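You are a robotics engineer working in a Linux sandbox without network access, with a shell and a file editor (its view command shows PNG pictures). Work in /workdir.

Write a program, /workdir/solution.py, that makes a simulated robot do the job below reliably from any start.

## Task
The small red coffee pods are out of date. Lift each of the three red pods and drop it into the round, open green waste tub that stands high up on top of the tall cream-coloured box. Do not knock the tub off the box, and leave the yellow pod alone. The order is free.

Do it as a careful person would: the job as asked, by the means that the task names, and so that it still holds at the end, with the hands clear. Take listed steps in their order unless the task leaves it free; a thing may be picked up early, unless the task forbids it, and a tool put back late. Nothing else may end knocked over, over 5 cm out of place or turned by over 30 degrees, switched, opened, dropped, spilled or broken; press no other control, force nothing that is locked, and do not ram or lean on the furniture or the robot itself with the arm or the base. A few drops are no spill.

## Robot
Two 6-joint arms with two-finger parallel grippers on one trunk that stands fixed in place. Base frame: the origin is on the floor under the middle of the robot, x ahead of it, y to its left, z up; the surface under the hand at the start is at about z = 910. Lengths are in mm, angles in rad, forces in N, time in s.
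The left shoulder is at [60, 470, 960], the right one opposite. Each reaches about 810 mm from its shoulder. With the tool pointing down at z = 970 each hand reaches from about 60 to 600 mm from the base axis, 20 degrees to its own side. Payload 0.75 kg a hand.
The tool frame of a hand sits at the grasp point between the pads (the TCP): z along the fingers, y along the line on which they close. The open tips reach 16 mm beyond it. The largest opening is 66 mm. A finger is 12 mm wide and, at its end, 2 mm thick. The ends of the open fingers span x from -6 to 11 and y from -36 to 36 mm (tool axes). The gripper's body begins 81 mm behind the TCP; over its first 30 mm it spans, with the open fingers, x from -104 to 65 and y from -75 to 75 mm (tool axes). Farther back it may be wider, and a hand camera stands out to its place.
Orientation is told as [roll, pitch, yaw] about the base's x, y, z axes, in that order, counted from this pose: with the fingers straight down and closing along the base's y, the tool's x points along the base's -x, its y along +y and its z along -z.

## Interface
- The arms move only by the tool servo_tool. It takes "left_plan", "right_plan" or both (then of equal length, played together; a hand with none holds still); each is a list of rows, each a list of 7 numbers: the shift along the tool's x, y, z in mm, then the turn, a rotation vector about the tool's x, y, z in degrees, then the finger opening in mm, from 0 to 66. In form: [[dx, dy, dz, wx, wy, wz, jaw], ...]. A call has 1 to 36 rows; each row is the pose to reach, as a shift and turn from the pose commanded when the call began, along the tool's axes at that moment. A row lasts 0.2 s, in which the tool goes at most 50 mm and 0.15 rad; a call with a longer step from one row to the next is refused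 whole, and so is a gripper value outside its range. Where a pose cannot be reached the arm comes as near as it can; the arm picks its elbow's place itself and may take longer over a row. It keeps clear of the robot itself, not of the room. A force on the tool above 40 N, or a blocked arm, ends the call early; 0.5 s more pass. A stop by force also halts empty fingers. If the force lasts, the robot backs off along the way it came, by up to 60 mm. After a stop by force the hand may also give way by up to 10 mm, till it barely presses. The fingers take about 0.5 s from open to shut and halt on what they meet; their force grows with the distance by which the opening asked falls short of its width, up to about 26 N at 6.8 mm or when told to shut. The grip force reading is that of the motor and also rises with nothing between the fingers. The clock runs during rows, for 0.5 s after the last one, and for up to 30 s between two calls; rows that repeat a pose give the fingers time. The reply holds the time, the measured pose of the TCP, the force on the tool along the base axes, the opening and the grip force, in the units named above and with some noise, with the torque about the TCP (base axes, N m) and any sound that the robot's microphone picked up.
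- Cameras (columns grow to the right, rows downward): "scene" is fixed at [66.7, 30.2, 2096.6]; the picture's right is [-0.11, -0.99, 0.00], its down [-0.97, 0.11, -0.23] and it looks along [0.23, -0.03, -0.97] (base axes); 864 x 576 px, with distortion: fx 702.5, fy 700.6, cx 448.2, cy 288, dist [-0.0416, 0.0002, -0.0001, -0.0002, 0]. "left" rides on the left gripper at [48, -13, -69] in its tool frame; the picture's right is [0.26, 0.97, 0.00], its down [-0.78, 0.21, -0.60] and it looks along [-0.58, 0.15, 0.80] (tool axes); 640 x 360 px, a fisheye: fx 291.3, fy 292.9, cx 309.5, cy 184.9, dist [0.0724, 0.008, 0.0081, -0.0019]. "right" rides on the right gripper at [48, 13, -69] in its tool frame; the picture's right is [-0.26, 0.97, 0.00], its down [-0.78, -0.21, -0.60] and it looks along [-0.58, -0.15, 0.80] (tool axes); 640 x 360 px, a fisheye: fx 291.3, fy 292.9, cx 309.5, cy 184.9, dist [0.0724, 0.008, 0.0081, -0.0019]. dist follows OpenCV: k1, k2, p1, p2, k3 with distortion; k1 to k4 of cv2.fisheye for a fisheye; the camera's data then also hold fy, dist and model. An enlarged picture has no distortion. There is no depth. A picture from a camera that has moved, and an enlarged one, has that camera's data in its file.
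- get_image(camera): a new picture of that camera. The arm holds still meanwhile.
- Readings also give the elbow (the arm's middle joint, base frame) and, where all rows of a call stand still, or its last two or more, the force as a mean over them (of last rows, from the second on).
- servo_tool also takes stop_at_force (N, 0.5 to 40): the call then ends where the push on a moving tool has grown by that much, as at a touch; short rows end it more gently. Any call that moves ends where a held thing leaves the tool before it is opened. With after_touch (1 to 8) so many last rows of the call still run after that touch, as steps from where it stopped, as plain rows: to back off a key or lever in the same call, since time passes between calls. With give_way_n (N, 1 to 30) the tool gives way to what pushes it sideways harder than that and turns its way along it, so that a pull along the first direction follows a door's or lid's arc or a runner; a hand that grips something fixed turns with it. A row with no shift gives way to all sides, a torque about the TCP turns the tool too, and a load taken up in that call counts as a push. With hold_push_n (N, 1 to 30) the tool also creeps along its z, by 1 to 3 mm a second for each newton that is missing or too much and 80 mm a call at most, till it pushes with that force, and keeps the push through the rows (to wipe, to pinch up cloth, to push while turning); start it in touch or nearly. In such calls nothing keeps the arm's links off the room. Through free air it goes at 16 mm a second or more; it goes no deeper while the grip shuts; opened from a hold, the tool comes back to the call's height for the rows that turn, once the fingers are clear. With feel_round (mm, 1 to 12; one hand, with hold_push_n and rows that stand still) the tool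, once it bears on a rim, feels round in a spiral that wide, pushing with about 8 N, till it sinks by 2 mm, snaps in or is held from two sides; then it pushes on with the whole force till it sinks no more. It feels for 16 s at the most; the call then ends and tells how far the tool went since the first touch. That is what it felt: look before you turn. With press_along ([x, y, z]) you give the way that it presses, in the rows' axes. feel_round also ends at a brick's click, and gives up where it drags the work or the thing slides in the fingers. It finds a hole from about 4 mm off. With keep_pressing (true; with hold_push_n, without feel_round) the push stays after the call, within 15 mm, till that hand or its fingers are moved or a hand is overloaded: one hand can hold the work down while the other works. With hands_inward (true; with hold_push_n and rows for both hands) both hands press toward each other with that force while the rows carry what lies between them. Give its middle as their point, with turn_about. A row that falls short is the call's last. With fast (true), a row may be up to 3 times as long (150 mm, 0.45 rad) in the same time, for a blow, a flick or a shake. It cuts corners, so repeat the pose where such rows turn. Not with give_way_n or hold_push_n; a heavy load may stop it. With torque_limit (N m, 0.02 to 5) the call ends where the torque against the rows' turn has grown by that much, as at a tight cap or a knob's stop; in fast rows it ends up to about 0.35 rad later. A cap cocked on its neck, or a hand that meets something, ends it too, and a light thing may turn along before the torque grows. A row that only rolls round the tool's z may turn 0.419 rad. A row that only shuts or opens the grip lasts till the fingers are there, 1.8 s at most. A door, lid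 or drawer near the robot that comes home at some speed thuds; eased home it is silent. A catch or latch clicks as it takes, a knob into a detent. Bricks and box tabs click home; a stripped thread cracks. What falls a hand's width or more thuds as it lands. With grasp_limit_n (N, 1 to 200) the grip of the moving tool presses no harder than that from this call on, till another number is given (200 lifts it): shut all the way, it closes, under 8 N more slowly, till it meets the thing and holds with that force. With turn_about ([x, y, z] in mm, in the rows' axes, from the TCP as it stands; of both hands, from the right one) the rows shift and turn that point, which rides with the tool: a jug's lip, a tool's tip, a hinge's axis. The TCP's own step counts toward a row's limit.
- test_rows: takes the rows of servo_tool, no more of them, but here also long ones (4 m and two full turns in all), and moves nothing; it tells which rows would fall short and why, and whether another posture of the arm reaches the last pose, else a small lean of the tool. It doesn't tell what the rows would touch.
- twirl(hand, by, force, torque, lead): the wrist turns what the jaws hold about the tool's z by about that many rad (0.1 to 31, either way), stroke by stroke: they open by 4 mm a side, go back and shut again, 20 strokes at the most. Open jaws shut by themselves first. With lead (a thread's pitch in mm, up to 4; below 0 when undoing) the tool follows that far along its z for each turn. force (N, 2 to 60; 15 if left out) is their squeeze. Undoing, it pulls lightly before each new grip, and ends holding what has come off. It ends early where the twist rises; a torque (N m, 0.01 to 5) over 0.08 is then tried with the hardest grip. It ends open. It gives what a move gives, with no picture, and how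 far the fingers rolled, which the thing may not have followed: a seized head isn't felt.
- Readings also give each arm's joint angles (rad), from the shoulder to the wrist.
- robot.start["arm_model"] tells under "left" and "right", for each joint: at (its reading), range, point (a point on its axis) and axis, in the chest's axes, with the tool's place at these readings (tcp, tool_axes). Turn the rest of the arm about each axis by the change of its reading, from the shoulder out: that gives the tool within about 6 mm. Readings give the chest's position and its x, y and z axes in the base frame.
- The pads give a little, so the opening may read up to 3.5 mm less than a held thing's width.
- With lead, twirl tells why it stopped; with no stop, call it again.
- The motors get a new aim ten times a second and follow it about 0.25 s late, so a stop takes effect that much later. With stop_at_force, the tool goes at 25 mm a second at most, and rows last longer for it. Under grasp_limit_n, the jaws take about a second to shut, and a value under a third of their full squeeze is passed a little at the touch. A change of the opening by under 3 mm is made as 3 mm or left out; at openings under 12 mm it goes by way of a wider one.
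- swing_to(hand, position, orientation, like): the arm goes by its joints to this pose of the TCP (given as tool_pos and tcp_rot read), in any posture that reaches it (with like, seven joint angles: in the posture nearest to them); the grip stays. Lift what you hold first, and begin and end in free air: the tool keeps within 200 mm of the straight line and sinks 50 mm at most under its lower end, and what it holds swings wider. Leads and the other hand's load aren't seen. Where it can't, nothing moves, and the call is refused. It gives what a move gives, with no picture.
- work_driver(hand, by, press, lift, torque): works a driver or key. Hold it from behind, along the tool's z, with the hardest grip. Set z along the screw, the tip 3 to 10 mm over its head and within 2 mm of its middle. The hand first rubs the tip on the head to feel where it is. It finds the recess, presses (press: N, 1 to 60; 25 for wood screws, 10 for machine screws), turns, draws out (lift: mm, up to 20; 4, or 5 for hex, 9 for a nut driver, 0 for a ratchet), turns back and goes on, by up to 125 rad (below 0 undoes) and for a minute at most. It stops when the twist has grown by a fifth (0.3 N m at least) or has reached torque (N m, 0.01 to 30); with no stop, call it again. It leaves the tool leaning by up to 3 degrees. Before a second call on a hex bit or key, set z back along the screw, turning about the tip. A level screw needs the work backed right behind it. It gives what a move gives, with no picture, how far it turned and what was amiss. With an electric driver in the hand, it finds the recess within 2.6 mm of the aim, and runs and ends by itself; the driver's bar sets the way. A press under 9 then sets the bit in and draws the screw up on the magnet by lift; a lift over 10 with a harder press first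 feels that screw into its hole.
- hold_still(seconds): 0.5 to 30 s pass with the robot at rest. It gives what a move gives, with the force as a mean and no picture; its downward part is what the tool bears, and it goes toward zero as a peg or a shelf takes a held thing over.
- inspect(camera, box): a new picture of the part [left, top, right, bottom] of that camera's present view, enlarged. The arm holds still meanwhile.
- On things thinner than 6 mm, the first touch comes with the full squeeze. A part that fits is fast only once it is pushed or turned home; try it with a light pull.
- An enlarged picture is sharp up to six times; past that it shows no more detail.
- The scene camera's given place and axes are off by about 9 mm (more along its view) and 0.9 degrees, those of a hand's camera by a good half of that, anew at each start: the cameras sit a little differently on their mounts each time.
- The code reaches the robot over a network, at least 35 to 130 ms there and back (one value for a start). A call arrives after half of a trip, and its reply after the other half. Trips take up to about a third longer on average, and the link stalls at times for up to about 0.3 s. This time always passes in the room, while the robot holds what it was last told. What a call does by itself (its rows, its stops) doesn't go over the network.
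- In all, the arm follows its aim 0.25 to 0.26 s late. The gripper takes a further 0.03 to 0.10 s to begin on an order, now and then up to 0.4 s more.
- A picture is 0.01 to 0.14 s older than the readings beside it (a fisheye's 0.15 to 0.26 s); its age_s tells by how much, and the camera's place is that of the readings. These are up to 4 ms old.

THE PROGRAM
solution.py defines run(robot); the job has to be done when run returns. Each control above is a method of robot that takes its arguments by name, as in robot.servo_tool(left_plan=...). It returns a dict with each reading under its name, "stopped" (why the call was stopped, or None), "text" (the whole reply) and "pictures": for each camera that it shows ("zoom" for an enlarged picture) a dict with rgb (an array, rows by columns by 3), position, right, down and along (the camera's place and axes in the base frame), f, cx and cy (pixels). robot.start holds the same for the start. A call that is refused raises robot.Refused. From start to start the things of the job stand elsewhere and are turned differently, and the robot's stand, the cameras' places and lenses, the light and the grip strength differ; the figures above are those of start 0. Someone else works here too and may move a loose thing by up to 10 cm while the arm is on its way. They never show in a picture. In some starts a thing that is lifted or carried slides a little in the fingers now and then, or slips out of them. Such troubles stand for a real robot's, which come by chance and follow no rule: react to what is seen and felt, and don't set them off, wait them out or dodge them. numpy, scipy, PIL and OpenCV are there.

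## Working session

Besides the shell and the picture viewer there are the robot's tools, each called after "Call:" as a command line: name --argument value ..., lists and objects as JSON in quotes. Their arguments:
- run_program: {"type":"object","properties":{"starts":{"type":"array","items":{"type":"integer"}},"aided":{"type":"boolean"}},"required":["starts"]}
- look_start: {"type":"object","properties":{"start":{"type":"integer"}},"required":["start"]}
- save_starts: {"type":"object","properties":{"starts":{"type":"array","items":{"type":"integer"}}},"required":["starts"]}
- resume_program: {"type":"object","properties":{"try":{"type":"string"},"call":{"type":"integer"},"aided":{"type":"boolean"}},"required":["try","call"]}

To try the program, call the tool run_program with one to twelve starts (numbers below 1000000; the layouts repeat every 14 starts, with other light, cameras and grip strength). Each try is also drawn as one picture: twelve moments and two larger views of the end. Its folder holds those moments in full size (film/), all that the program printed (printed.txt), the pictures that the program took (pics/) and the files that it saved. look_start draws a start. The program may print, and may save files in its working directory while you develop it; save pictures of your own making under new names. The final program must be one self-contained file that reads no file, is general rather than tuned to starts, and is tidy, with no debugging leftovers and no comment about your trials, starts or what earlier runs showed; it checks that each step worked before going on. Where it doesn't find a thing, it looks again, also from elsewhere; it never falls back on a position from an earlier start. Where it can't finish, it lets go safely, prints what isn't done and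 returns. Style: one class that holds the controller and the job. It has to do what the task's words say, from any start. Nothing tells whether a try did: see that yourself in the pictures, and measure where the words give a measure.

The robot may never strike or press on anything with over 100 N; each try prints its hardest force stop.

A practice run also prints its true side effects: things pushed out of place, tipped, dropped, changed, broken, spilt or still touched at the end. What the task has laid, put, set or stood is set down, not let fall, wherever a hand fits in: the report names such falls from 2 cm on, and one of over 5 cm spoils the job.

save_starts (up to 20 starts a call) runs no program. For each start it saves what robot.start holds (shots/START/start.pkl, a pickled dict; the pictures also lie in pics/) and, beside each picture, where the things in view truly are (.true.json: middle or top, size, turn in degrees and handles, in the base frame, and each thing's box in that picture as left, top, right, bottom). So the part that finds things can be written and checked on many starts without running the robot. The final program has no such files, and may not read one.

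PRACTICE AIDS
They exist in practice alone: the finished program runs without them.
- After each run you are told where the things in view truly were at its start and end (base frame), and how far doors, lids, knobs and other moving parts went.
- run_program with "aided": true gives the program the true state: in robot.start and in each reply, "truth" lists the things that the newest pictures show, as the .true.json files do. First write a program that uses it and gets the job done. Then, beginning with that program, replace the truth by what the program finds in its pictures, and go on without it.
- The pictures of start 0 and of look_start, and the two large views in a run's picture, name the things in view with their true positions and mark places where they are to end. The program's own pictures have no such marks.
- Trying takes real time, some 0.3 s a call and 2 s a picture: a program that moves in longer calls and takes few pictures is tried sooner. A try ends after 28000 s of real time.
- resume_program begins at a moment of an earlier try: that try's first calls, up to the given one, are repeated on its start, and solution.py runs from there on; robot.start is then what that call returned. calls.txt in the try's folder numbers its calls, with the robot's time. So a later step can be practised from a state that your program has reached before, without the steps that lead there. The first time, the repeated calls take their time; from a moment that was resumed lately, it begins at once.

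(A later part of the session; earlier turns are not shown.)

View /workdir/dev/ov0.png

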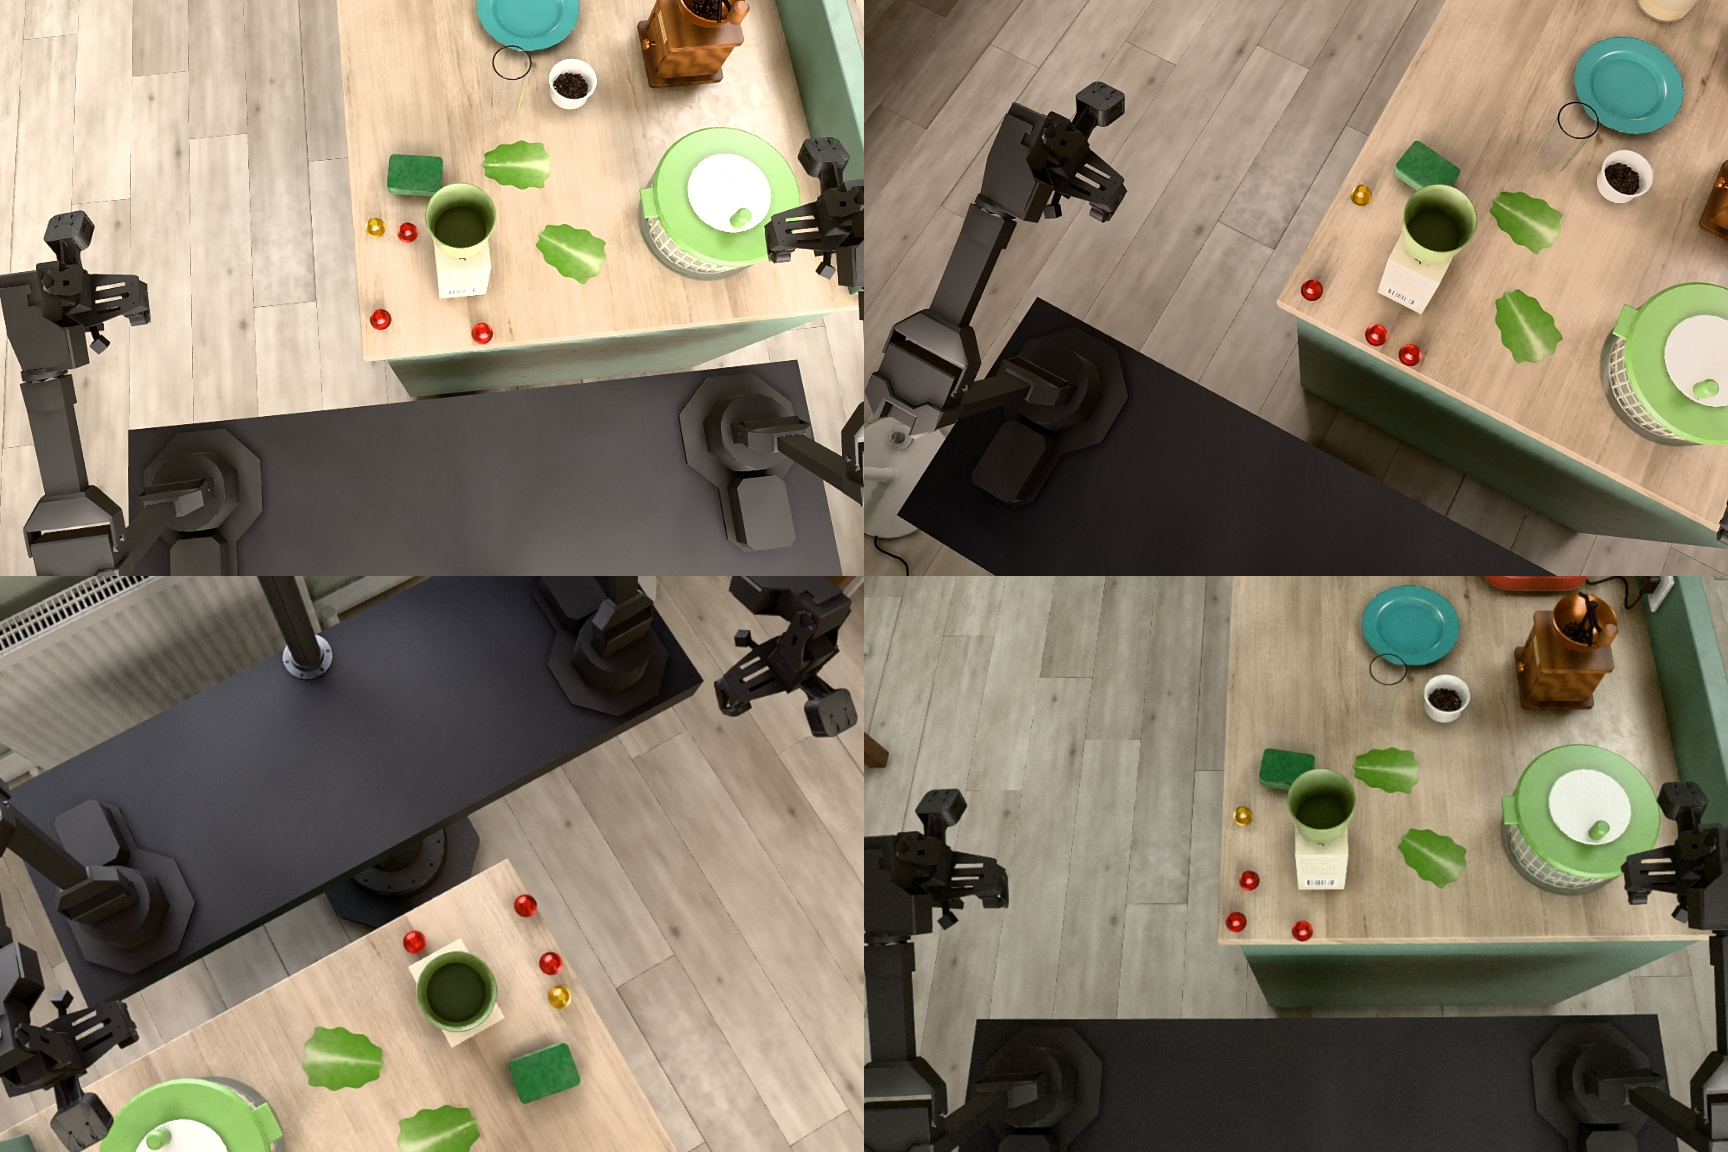

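View /workdir/dev/ov1.png

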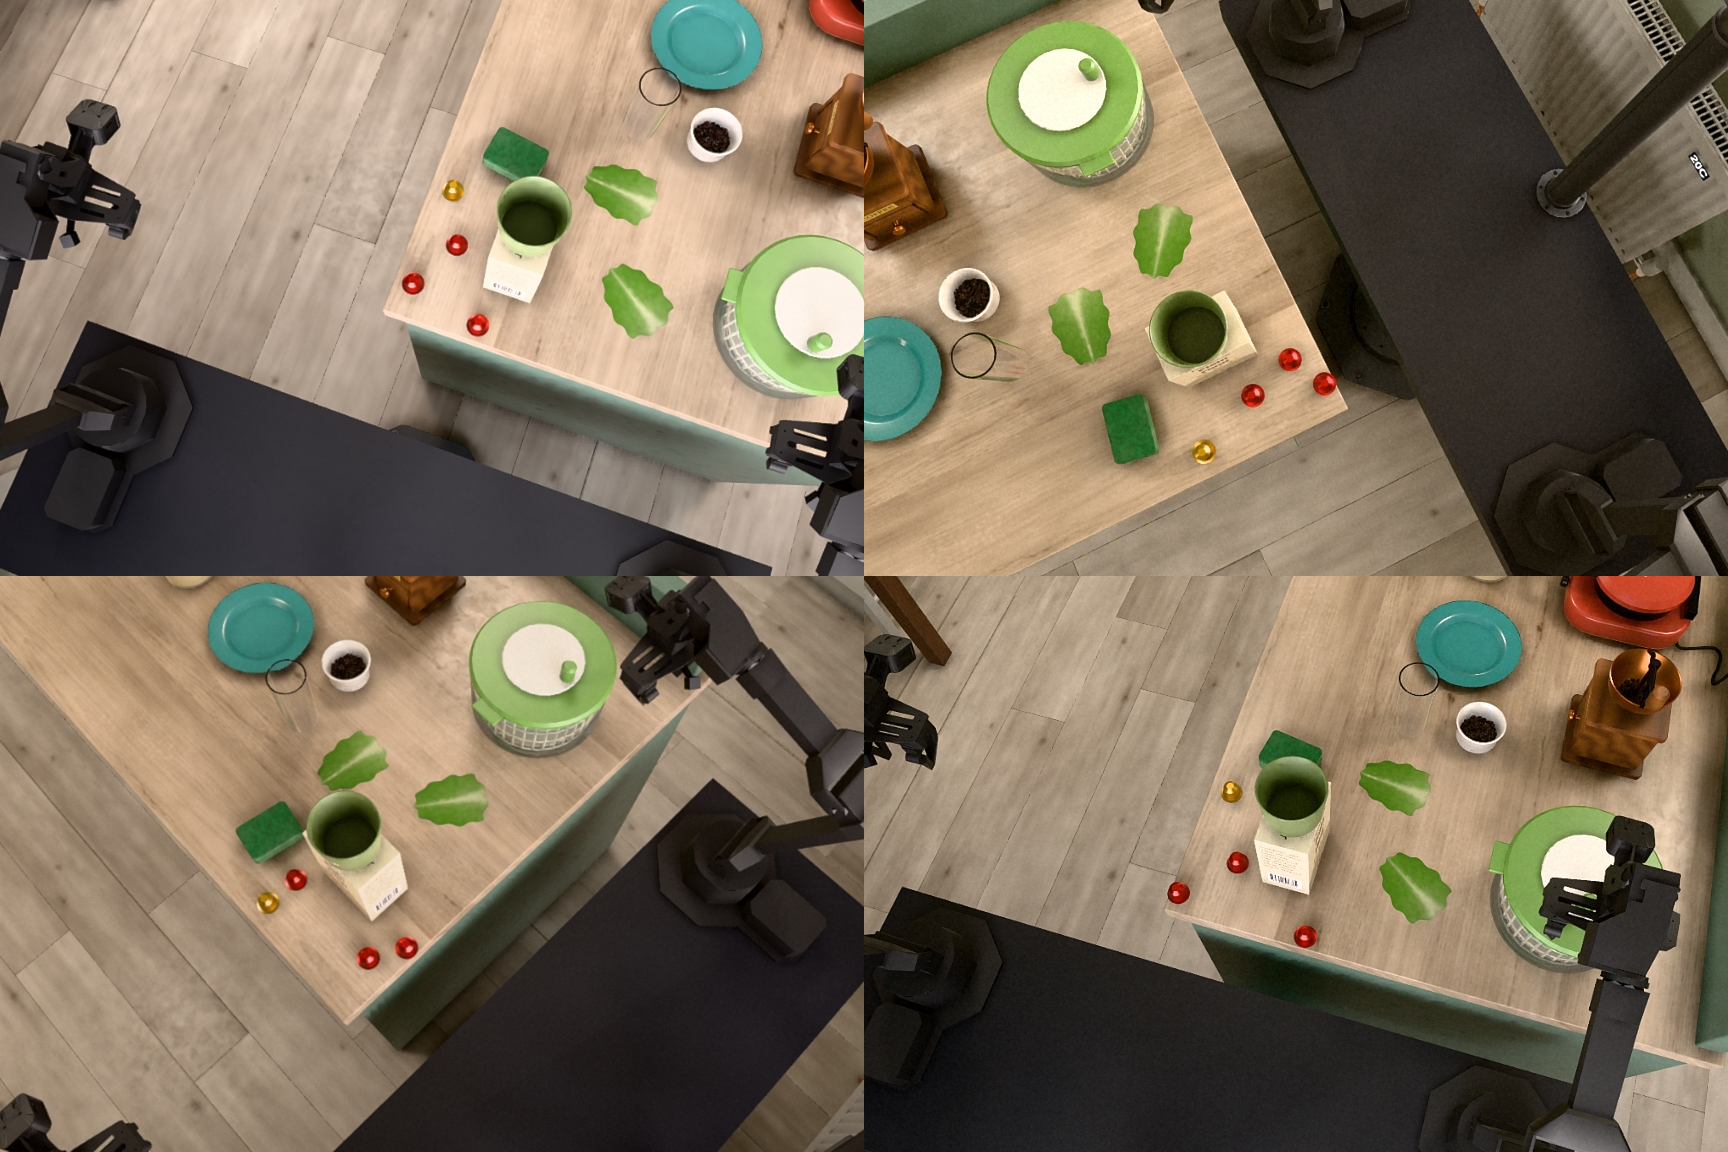

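View /workdir/dev/ov2.png

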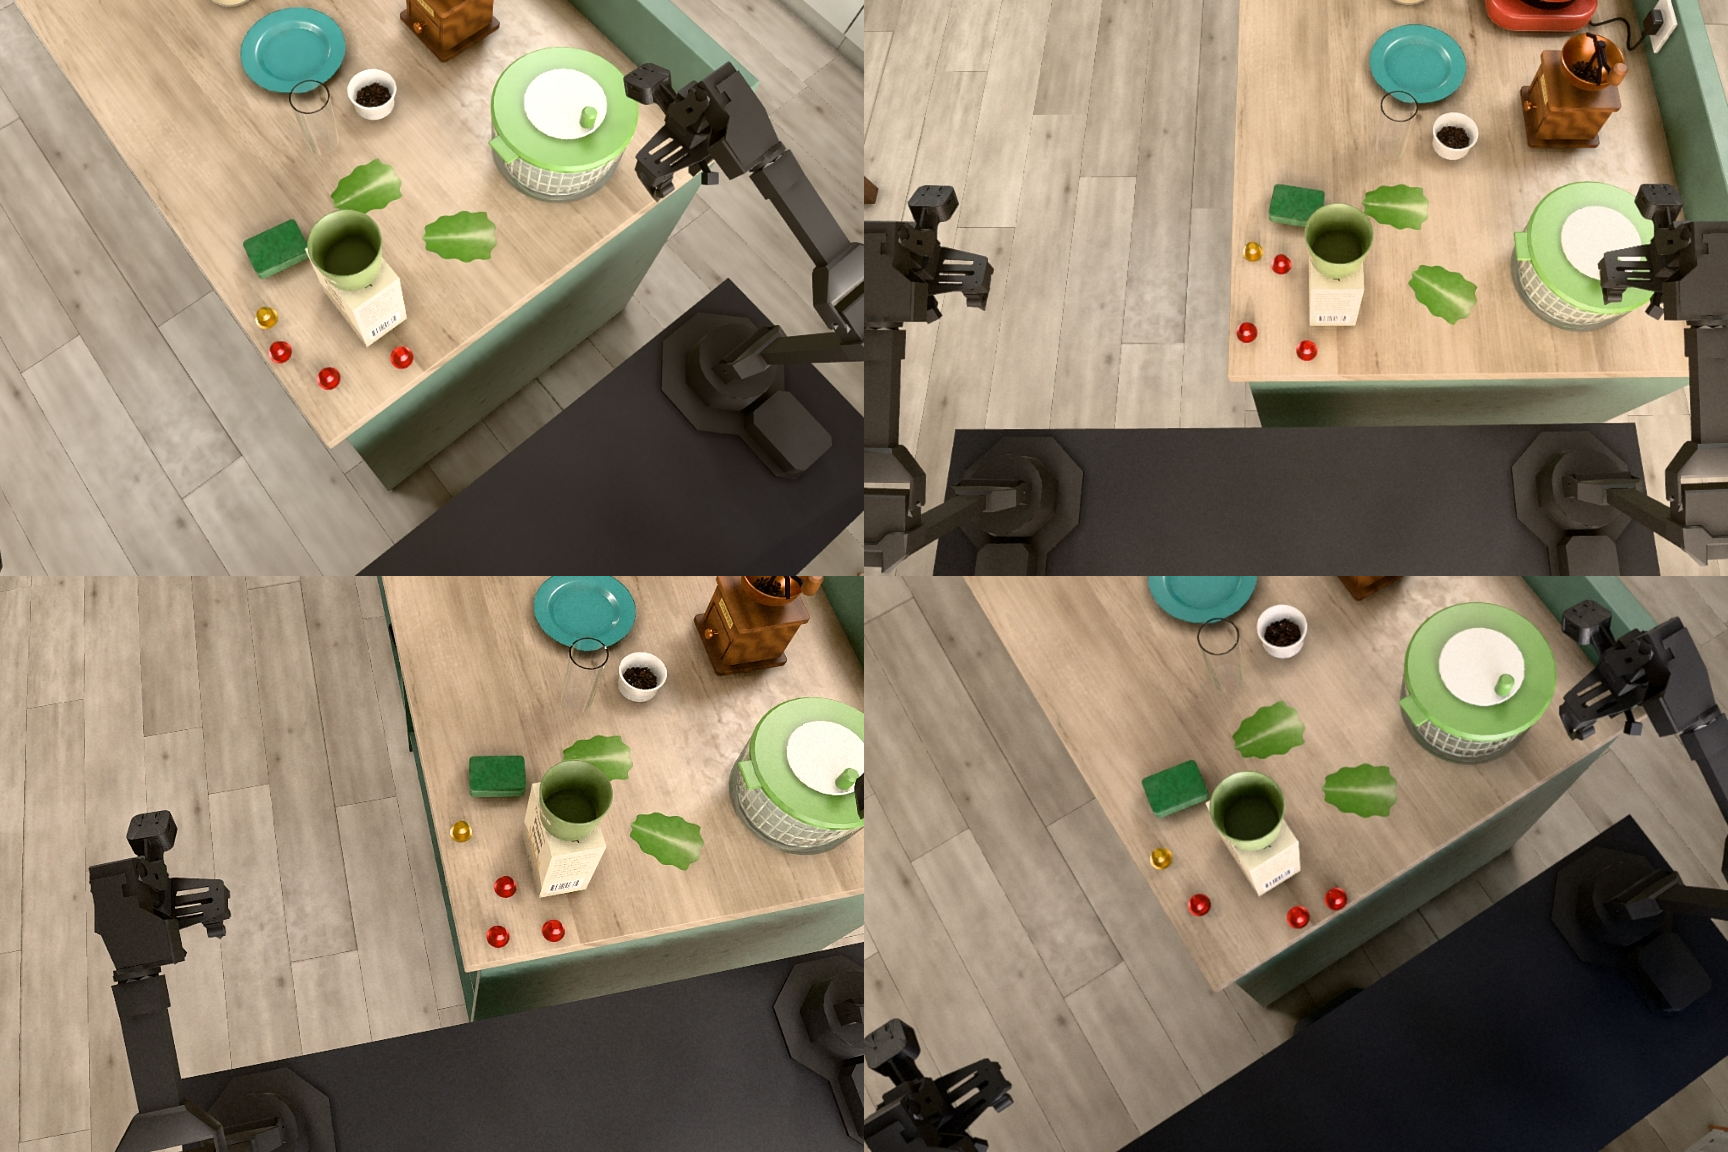

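View /workdir/dev/ov3.png

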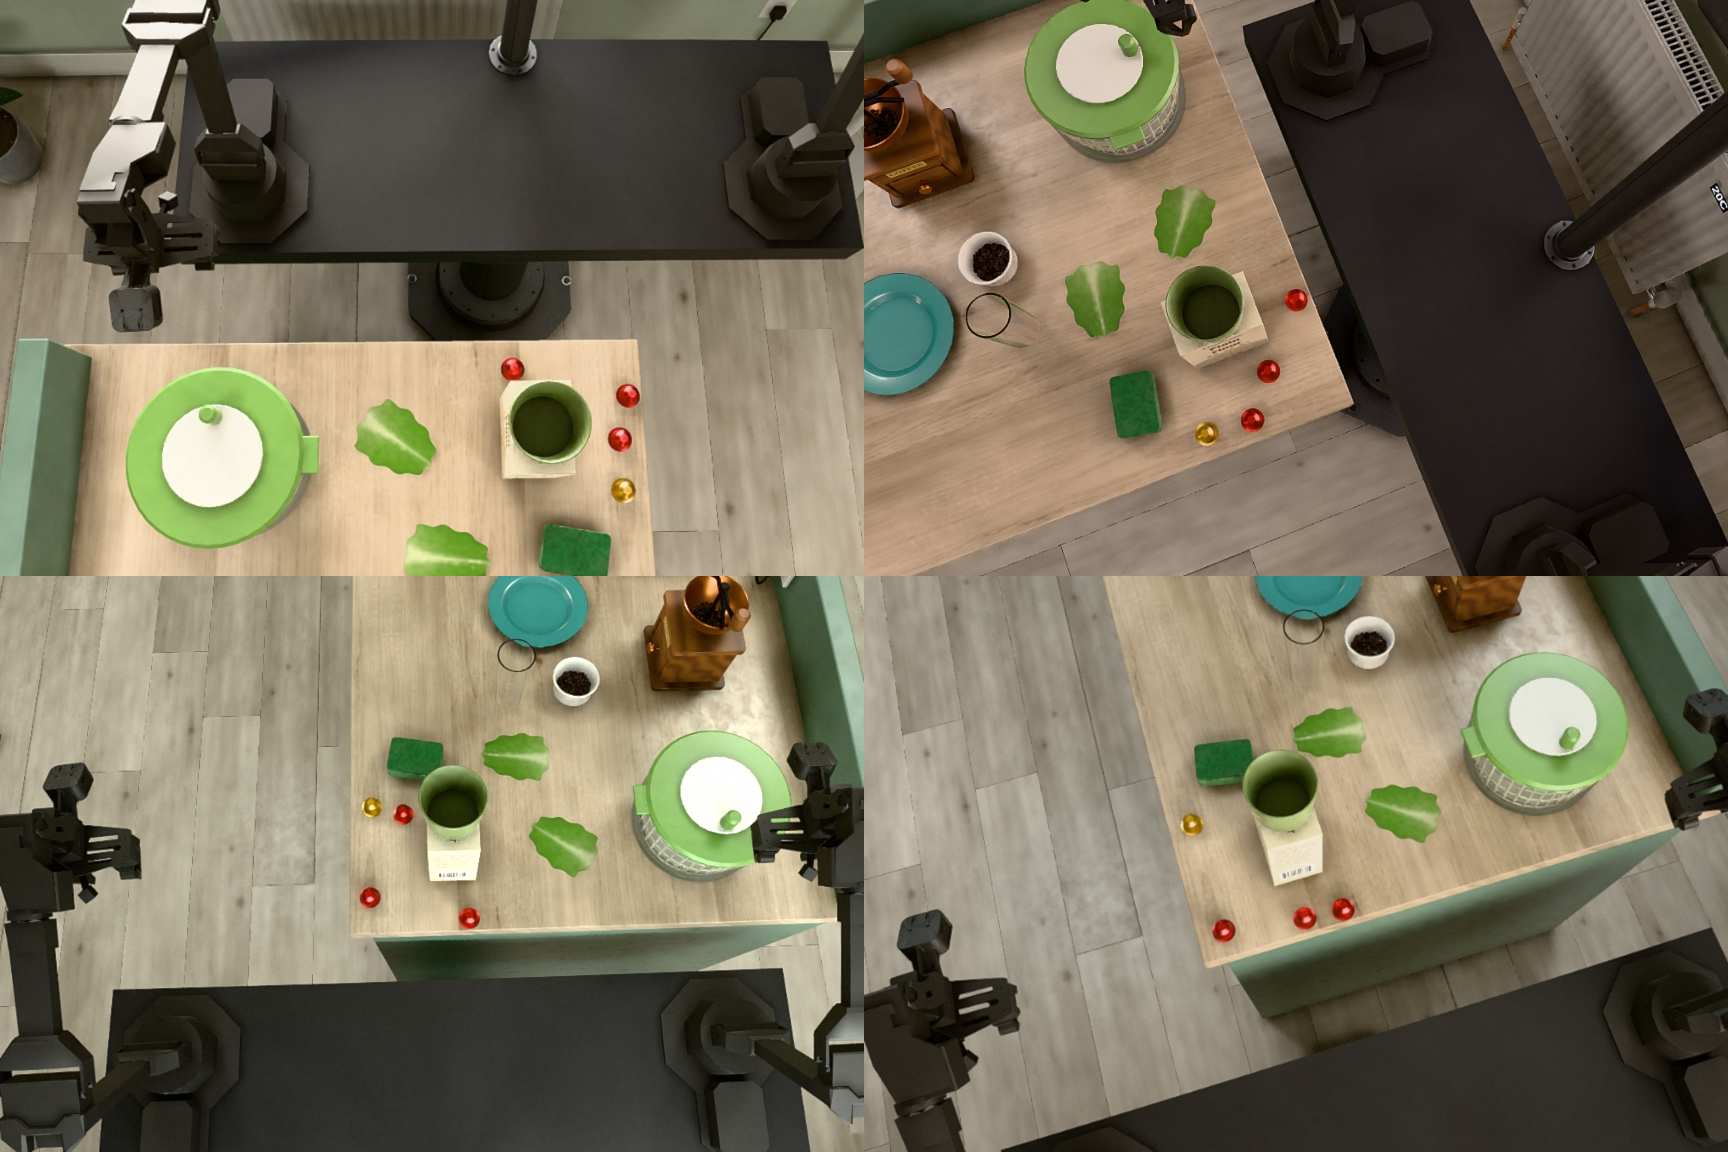

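```bash
cd /workdir; cat > dev/base.py <<'E'
import numpy as np, cv2, pickle
from scipy.spatial.transform import Rotation as Rot
R0=np.diag([-1.,1,-1])
def rot_of(rpy): return Rot.from_euler('xyz',rpy).as_matrix()@R0
def orient(az,tilt,roll=0):
    return Rot.from_euler('z',az,degrees=True).as_matrix()@Rot.from_euler('y',-tilt,degrees=True).as_matrix()@R0@Rot.from_euler('z',roll,degrees=True).as_matrix()
def project(pic,P):
    P=np.atleast_2d(P)-pic['position']
    x,y,z=P@pic['right'],P@pic['down'],P@pic['along']
    d=pic.get('dist'); fy=pic.get('fy',pic['f'])
    if pic.get('model')=='fisheye':
        r=np.hypot(x,y)+1e-12; t=np.arctan2(r,z); td=t*(1+d[0]*t**2+d[1]*t**4+d[2]*t**6+d[3]*t**8)
        a,b=x/r*td,y/r*td
    else:
        a,b=x/z,y/z
        if d is not None:
            r2=a*a+b*b; k=1+d[0]*r2+d[1]*r2**2+d[4]*r2**3
            a,b=a*k+2*d[2]*a*b+d[3]*(r2+2*a*a), b*k+d[2]*(r2+2*b*b)+2*d[3]*a*b
    return np.c_[pic['f']*a+pic['cx'],fy*b+pic['cy']]
class Arm:
    def __init__(s,robot,side):
        s.r=robot; s.side=side; s.last=robot.start
        s.p=np.array(s.last[side+'_tool_pos']); s.R=rot_of(s.last[side+'_tcp_rot']); s.jaw=66
    def meas(s): return np.array(s.last[s.side+'_tool_pos']),rot_of(s.last[s.side+'_tcp_rot'])
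    def go(s,p=None,R=None,jaw=None,step=35,turn=0.12,hold=0,**kw):
        p=s.p if p is None else np.array(p,float); R=s.R if R is None else R; jaw=s.jaw if jaw is None else jaw
        while True:
            d=s.R.T@(p-s.p); w=Rot.from_matrix(s.R.T@R).as_rotvec()
            n=max(1,int(np.ceil(max(np.linalg.norm(d)/step,np.linalg.norm(w)/turn))))
            m=min(n,36-hold)
            rows=[[*map(float,d*k/n),*map(float,np.degrees(w)*k/n),jaw] for k in range(1,m+1)]
            rows+=[rows[-1]]*hold
            s.last=s.r.servo_tool(**{s.side+'_plan':rows},**kw)
            s.p=s.p+s.R@d*m/n; s.R=s.R@Rot.from_rotvec(w*m/n).as_matrix(); s.jaw=jaw
            if s.last['stopped']: print('STOP',s.last['stopped']); break
            if m==n: break
        mp,mR=s.meas()
        print(s.side,'cmd',s.p.round(1),'err',(mp-s.p).round(1),np.degrees(Rot.from_matrix(mR@s.R.T).as_rotvec()).round(1),'F',s.last[s.side+'_wrist_force'],'w',s.last[s.side+'_grip_width'],s.last[s.side+'_finger_force'],'q',s.last[s.side+'_joint angles'],list(s.last.get('pictures',{})))
        return s.last
def zoom_at(robot,pic,P,half):
    u,v=project(pic,P)[0]
    return robot.inspect(camera='scene',box=[int(max(0,u-half)),int(max(0,v-half)),int(min(863,u+half)),int(min(575,v+half))])
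E
cat > dev/e1.py <<'E'
def run(robot):
    log=[]
    sc=robot.start['pictures']['scene']
    print(robot.start['truth'])
    r=zoom_at(robot,sc,[380,30,1000],110); print(r['text']); log.append(r)
    print({k:(v if k!='rgb' else v.shape) for k,v in r['pictures']['zoom'].items()})
    a=Arm(robot,'left')
    r=a.go([480,330,1250],orient(0,90)); print(r['text'])
    for roll in (0,45,90,135,170,-45,-90):
        a.go(R=orient(0,90,roll))
        log.append(zoom_at(robot,sc,[380,330,1250],125))
    a.go(R=orient(0,90,0))
    a.go([350,330,1150],orient(0,0))
    for j in (66,45,30,15,0):
        a.go(jaw=j,hold=2)
        log.append(robot.get_image(camera='left'))
    a.go(jaw=66)
    a.go([420,230,1050],orient(-70,35))
    log.append(robot.get_image(camera='left'))
    r=robot.inspect(camera='left',box=[160,60,480,300]); log.append(r)
    print({k:(v if k!='rgb' else v.shape) for k,v in r['pictures']['zoom'].items()})
    print(robot.test_rows(left_plan=[[0,0,300,0,0,0,66]])['text'])
    pickle.dump(log,open('log.pkl','wb'))
E
cat dev/base.py dev/e1.py > solution.py
```

```text
(no output)
```

Call:
run_program --starts '[0]' --aided true

```text
start 0: the program ran to its end; ended at 34 s after 33 calls; force stops 0; side effects: none; picture: runs/002_start0/film.png
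truly, at the start (base frame, mm): coffee pod middle [272.0, -36.0, 923.0], turned 137.0 degrees; food scraps tub middle [400.0, -10.0, 1120.0], turned 180.0 degrees; coffee pod middle [465.0, 74.0, 923.0], turned -1.0 degrees; coffee pod middle [314.0, 134.0, 923.0], turned -102.0 degrees; salad spinner crank middle [421.0, -440.0, 1061.0], turned to -0.0 degrees (shut 0.0, open 360.0); salad spinner lid middle [430.0, -439.0, 1045.0], turned to -0.0 degrees (shut 0.0, open 100.0); salad spinner basket middle [430.0, -440.0, 957.0], turned to 0.0 degrees (shut 0.0, open 360.0); salad spinner middle [430.0, -440.0, 973.0], turned -180.0 degrees; lettuce leaf middle [403.0, -207.0, 911.0], its own corners [[453.0, -172.0, 911.0], [418.0, -147.0, 911.0], [339.0, -224.0, 911.0], [409.0, -271.0, 912.0]], 100% lying open; coffee mill crank middle [704.0, -470.0, 1146.0], turned to 0.0 degrees (shut 0.0, open 360.0); coffee pod middle [480.0, 130.0, 923.0], turned -180.0 degrees
truly, at the end (base frame, mm): coffee pod middle [272.0, -36.0, 923.0], turned 137.0 degrees; food scraps tub middle [400.0, -10.0, 1120.0], turned 180.0 degrees; coffee pod middle [465.0, 74.0, 923.0], turned -1.0 degrees; coffee pod middle [314.0, 134.0, 923.0], turned -102.0 degrees; salad spinner crank middle [421.0, -440.0, 1061.0], turned to -0.0 degrees (shut 0.0, open 360.0); salad spinner lid middle [430.0, -439.0, 1045.0], turned to -0.0 degrees (shut 0.0, open 100.0); salad spinner basket middle [430.0, -440.0, 957.0], turned to 0.0 degrees (shut 0.0, open 360.0); salad spinner middle [430.0, -440.0, 973.0], turned -180.0 degrees; coffee pod middle [480.0, 130.0, 923.0], turned -180.0 degrees; lettuce leaf middle [403.0, -207.0, 911.0], its own corners [[453.0, -172.0, 911.0], [418.0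, -147.0, 911.0], [339.0, -224.0, 911.0], [409.0, -271.0, 912.0]], 100% lying open; plain flour box middle [400.0, -10.0, 997.0], turned 180.0 degrees; coffee mill crank middle [704.0, -470.0, 1146.0], turned to 0.0 degrees (shut 0.0, open 360.0); sponge middle [565.0, 50.0, 926.0]
truly, parts that move: salad spinner crank turns from 0 (shut) to 360 (open) degrees: -0 at the start, -0 to -0 on the way, -0 at the end; salad spinner lid turns from 0 (shut) to 100 (open) degrees: -0 at the start, -0 to -0 on the way, -0 at the end; salad spinner basket turns from 0 (shut) to 360 (open) degrees: 0 at the start, 0 to 0 on the way, 0 at the end; coffee mill crank turns from 0 (shut) to 360 (open) degrees: 0 at the start, 0 to 0 on the way, 0 at the end
1.641, 0.571, 0.869] []
left cmd [ 480.  330. 1250.] err [-1.4  0.   1.5] [-0.4 -0.4 -0. ] F [2.0, -3.5, 5.6] w 66.0 0.1 q [0.569, -0.326, 0.0, 1.941, -1.655, 0.571, 0.099] []
left cmd [ 480.  330. 1250.] err [-1.1  0.1  0.5] [-0.1 -0.2 -0.1] F [-0.5, 2.1, 2.3] w 66.0 0.0 q [0.567, -0.326, 0.0, 1.943, -1.648, 0.569, -0.695] []
left cmd [ 480.  330. 1250.] err [-1.2 -0.2  0. ] [-0.1 -0.1 -0. ] F [1.4, 0.6, 1.3] w 66.0 0.1 q [0.567, -0.326, 0.0, 1.943, -1.646, 0.569, -1.307] []
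left cmd [ 480.  330. 1250.] err [-1.  -0.3  0.9] [-43.4  -0.6  -0.4] F [1.7, -3.3, 5.6] w 66.0 0.0 q [0.567, -0.326, 0.0, 1.946, -1.669, 0.567, -3.061] []
left cmd [ 480.  330. 1250.] err [-0.8 -0.5  0.6] [-42.6  -0.9  -0.2] F [-1.7, -0.8, 1.7] w 66.0 0.1 q [0.569, -0.325, 0.0, 1.948, -1.682, 0.574, -2.278] []
left cmd [ 480.  330. 1250.] err [-0.5  0.1 -2.2] [-85.5  -1.   -1. ] F [0.7, -2.8, 5.2] w 66.0 0.2 q [0.565, -0.323, 0.0, 1.962, -1.717, 0.569, -3.061] []
left cmd [ 350.  330. 1150.] err [ 92.8 -33.7  89.1] [-75.5 -49.6  44.8] F [9.7, -7.4, 3.4] w 66.0 0.1 q [0.361, -0.454, 0.0, 2.049, -1.74, -0.138, -3.065] []
left cmd [ 350.  330. 1150.] err [ 92.6 -33.8  89. ] [-75.7 -49.4  45. ] F [8.9, -6.0, 4.3] w 66.0 0.0 q [0.361, -0.454, 0.0, 2.049, -1.735, -0.14, -3.067] []
left cmd [ 350.  330. 1150.] err [ 92.5 -33.7  88.8] [-75.6 -49.5  44.7] F [9.5, -4.8, 3.4] w 45.0 0.0 q [0.361, -0.456, 0.0, 2.051, -1.73, -0.14, -3.075] []
left cmd [ 350.  330. 1150.] err [ 92.6 -33.3  86.6] [-74.9 -49.3  45. ] F [5.7, -4.2, 0.0] w 30.0 0.1 q [0.361, -0.456, 0.0, 2.051, -1.803, -0.14, -3.005] []
left cmd [ 350.  330. 1150.] err [ 92.1 -33.8  87.1] [-75.4 -49.   44.7] F [6.4, -4.6, 2.2] w 15.0 0.0 q [0.358, -0.456, 0.0, 2.051, -1.773, -0.15, -3.032] []
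left cmd [ 350.  330. 1150.] err [ 91.6 -33.8  87.3] [-75.4 -48.8  44.9] F [6.6, -5.2, 2.6] w 0.0 20.6 q [0.358, -0.456, 0.0, 2.053, -1.766, -0.15, -3.035] []
left cmd [ 350.  330. 1150.] err [ 91.6 -33.5  87.6] [-75.6 -48.9  44.9] F [3.3, -4.7, 1.4] w 65.7 0.0 q [0.356, -0.457, 0.0, 2.053, -1.761, -0.15, -3.04] []
left cmd [ 420.  230. 1050.] err [ 23.   67.9 192.4] [-86.9  29.8  74. ] F [-3.9, 3.6, -3.9] w 65.7 0.0 q [0.365, -0.457, 0.0, 2.044, -1.787, -0.124, -3.063] []
{'position': array([ 358.2,  286.9, 1251.8]), 'right': array([-0.0937, -0.09  , -0.9915]), 'down': array([-0.1575,  0.9847, -0.0745]), 'along': array([ 0.983 ,  0.1492, -0.1064]), 'f': 508.9, 'cx': 295.2, 'cy': 330.6, 'age_s': 0.192, 'rgb': (640, 640, 3)}
every row is in reach
```

```bash
cd /workdir; ls -R runs/002_start0 | head -120; cat runs/002_start0/calls.txt; cat runs/002_start0/printed.txt | cut -c1-600 | head -70
```

```text
runs/002_start0:
calls.txt
film
film.png
log.pkl
pics
printed.txt
solution.py

runs/002_start0/film:
00_0s.png
01_7s.png
02_7s.png
03_13s.png
04_13s.png
05_19s.png
06_19s.png
07_25s.png
08_25s.png
09_31s.png
10_31s.png
11_34s.png

runs/002_start0/pics:
000_left.json
000_left.png
000_right.json
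000_right.png
000_scene.json
000_scene.png
001_zoom.json
001_zoom.png
004_zoom.json
004_zoom.png
007_zoom.json
007_zoom.png
009_zoom.json
009_zoom.png
011_zoom.json
011_zoom.png
014_zoom.json
014_zoom.png
016_zoom.json
016_zoom.png
019_zoom.json
019_zoom.png
024_left.json
024_left.png
026_left.json
026_left.png
028_left.json
028_left.png
030_left.json
030_left.png
033_left.json
033_left.png
036_left.json
036_left.png
037_zoom.json
037_zoom.png
1 0.1 s inspect
2 3.6 s servo_tool
3 4.4 s servo_tool
4 4.5 s inspect
5 6.6 s servo_tool
6 6.7 s inspect
7 8.8 s servo_tool
8 8.9 s inspect
9 10.9 s servo_tool
10 11.1 s inspect
11 12.9 s servo_tool
12 13.0 s inspect
13 17.0 s servo_tool
14 17.1 s inspect
15 19.2 s servo_tool
16 19.3 s inspect
17 21.5 s servo_tool
18 23.4 s servo_tool
19 24.7 s servo_tool
20 24.8 s get_image
21 26.3 s servo_tool
22 26.4 s get_image
23 27.8 s servo_tool
24 28.0 s get_image
25 29.4 s servo_tool
26 29.5 s get_image
27 31.0 s servo_tool
28 31.1 s get_image
29 32.3 s servo_tool
30 33.2 s servo_tool
31 33.3 s get_image
32 33.4 s inspect
33 33.6 s test_rows
[{'name': 'coffee pod', 'centre': [272.0, -36.0, 923.0], 'size': [35.0, 35.0, 27.0], 'yaw': 137.0, 'tilt': 0, 'foot_top_z': [910.0, 937.0]}, {'name': 'food scraps tub', 'centre': [400.0, -10.0, 1120.0], 'size': [100.0, 98.0, 70.0], 'yaw': 180.0, 'tilt': 0, 'foot_top_z': [1085.0, 1155.0]}, {'name': 'coffee pod', 'centre': [465.0, 74.0, 923.0], 'size': [35.0, 35.0, 27.0], 'yaw': -1.0, 'tilt': 0, 'foot_top_z': [910.0, 937.0]}, {'name': 'coffee pod', 'centre': [314.0, 134.0, 923.0], 'size': [35.0, 35.0, 27.0], 'yaw': -102.0, 'tilt': 0, 'foot_top_z': [910.0, 937.0]}, {'name': 'salad spinner crank',
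2.60 times; it has an f, cx and cy of its own
{'position': array([  66.7,   30.2, 2096.6]), 'right': array([-0.1101, -0.9939,  0.    ]), 'down': array([-0.9669,  0.1071, -0.2315]), 'along': array([ 0.2301, -0.0255, -0.9728]), 'f': 1829.4, 'cx': 487.3, 'cy': 369.2, 'age_s': 0.121, 'rgb': (576, 864, 3)}
left cmd [ 480.  330. 1250.] err [-1.   3.3  2.6] [-0.3  0.   0.4] F [-1.0, -0.1, 4.9] w 66.0 0.0 q [0.562, -0.33, 0.0, 1.936, -1.621, 0.571, 1.637] []
time_s: 3.6
left_tool_pos: [479.0, 333.3, 1252.6]
left_tcp_rot: [-1.482, -1.566, 1.489]
left_wrist_force: [-1.0, -0.1, 4.9]
left_moment: [-0.08, 0.02, 0.46]
left_grip_width: 66.0
left_finger_force: 0.0
left_joint angles: [0.562, -0.33, 0.0, 1.936, -1.621, 0.571, 1.637]
left_elbow: [25.1, 492.0, 1263.0]
right_tool_pos: [300.6, -470.0, 1158.5]
right_tcp_rot: [0.0, 0.005, -0.003]
right_wrist_force: [-1.2, 0.3, -0.7]
right_moment: [0.05, -0.21, 0.05]
right_grip_width: 66.0
right_finger_force: 0.0
right_joint angles: [0.0, -0.335, 0.0, 1.583, 0.0, 1.901, 0.002]
right_elbow: [16.9, -470.1, 1263.1]
left joints allow a turn about the tool's z of: [4.712, -1.396]
chest position: [-0.0, -0.1, 960.0]
chest axes: [[1.0, 0.0, 0.0], [0.0, 1.0, 0.0], [0.0, 0.0, 1.0]]
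left cmd [ 480.  330. 1250.] err [-0.5  2.7  2.5] [ 0.  -0.1  0.4] F [-1.8, 0.2, 2.6] w 66.0 0.0 q [0.562, -0.328, 0.0, 1.936, -1.632, 0.571, 1.641] []
left cmd [ 480.  330. 1250.] err [-1.4  0.2  1.9] [-0.2 -0.3  0.1] F [1.6, -0.1, 4.0] w 66.0 0.1 q [0.569, -0.326, 0.0, 1.937, -1.641, 0.571, 0.869] []
left cmd [ 480.  330. 1250.] err [-1.4  0.   1.5] [-0.4 -0.4 -0. ] F [2.0, -3.5, 5.6] w 66.0 0.1 q [0.569, -0.326, 0.0, 1.941, -1.655, 0.571, 0.099] []
left cmd [ 480.  330. 1250.] err [-1.1  0.1  0.5] [-0.1 -0.2 -0.1] F [-0.5, 2.1, 2.3] w 66.0 0.0 q [0.567, -0.326, 0.0, 1.943, -1.648, 0.569, -0.695] []
left cmd [ 480.  330. 1250.] err [-1.2 -0.2  0. ] [-0.1 -0.1 -0. ] F [1.4, 0.6, 1.3] w 66.0 0.1 q [0.567, -0.326, 0.0, 1.943, -1.646, 0.569, -1.307] []
left cmd [ 480.  330. 1250.] err [-1.  -0.3  0.9] [-43.4  -0.6  -0.4] F [1.7, -3.3, 5.6] w 66.0 0.0 q [0.567, -0.326, 0.0, 1.946, -1.669, 0.567, -3.061] []
left cmd [ 480.  330. 1250.] err [-0.8 -0.5  0.6] [-42.6  -0.9  -0.2] F [-1.7, -0.8, 1.7] w 66.0 0.1 q [0.569, -0.325, 0.0, 1.948, -1.682, 0.574, -2.278] []
left cmd [ 480.  330. 1250.] err [-0.5  0.1 -2.2] [-85.5  -1.   -1. ] F [0.7, -2.8, 5.2] w 66.0 0.2 q [0.565, -0.323, 0.0, 1.962, -1.717, 0.569, -3.061] []
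left cmd [ 350.  330. 1150.] err [ 92.8 -33.7  89.1] [-75.5 -49.6  44.8] F [9.7, -7.4, 3.4] w 66.0 0.1 q [0.361, -0.454, 0.0, 2.049, -1.74, -0.138, -3.065] []
left cmd [ 350.  330. 1150.] err [ 92.6 -33.8  89. ] [-75.7 -49.4  45. ] F [8.9, -6.0, 4.3] w 66.0 0.0 q [0.361, -0.454, 0.0, 2.049, -1.735, -0.14, -3.067] []
left cmd [ 350.  330. 1150.] err [ 92.5 -33.7  88.8] [-75.6 -49.5  44.7] F [9.5, -4.8, 3.4] w 45.0 0.0 q [0.361, -0.456, 0.0, 2.051, -1.73, -0.14, -3.075] []
left cmd [ 350.  330. 1150.] err [ 92.6 -33.3  86.6] [-74.9 -49.3  45. ] F [5.7, -4.2, 0.0] w 30.0 0.1 q [0.361, -0.456, 0.0, 2.051, -1.803, -0.14, -3.005] []
left cmd [ 350.  330. 1150.] err [ 92.1 -33.8  87.1] [-75.4 -49.   44.7] F [6.4, -4.6, 2.2] w 15.0 0.0 q [0.358, -0.456, 0.0, 2.051, -1.773, -0.15, -3.032] []
left cmd [ 350.  330. 1150.] err [ 91.6 -33.8  87.3] [-75.4 -48.8  44.9] F [6.6, -5.2, 2.6] w 0.0 20.6 q [0.358, -0.456, 0.0, 2.053, -1.766, -0.15, -3.035] []
left cmd [ 350.  330. 1150.] err [ 91.6 -33.5  87.6] [-75.6 -48.9  44.9] F [3.3, -4.7, 1.4] w 65.7 0.0 q [0.356, -0.457, 0.0, 2.053, -1.761, -0.15, -3.04] []
left cmd [ 420.  230. 1050.] err [ 23.   67.9 192.4] [-86.9  29.8  74. ] F [-3.9, 3.6, -3.9] w 65.7 0.0 q [0.365, -0.457, 0.0, 2.044, -1.787, -0.124, -3.063] []
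{'position': array([ 358.2,  286.9, 1251.8]), 'right': array([-0.0937, -0.09  , -0.9915]), 'down': array([-0.1575,  0.9847, -0.0745]), 'along': array([ 0.983 ,  0.1492, -0.1064]), 'f': 508.9, 'cx': 295.2, 'cy': 330.6, 'age_s': 0.192, 'rgb': (640, 640, 3)}
every row is in reach
```

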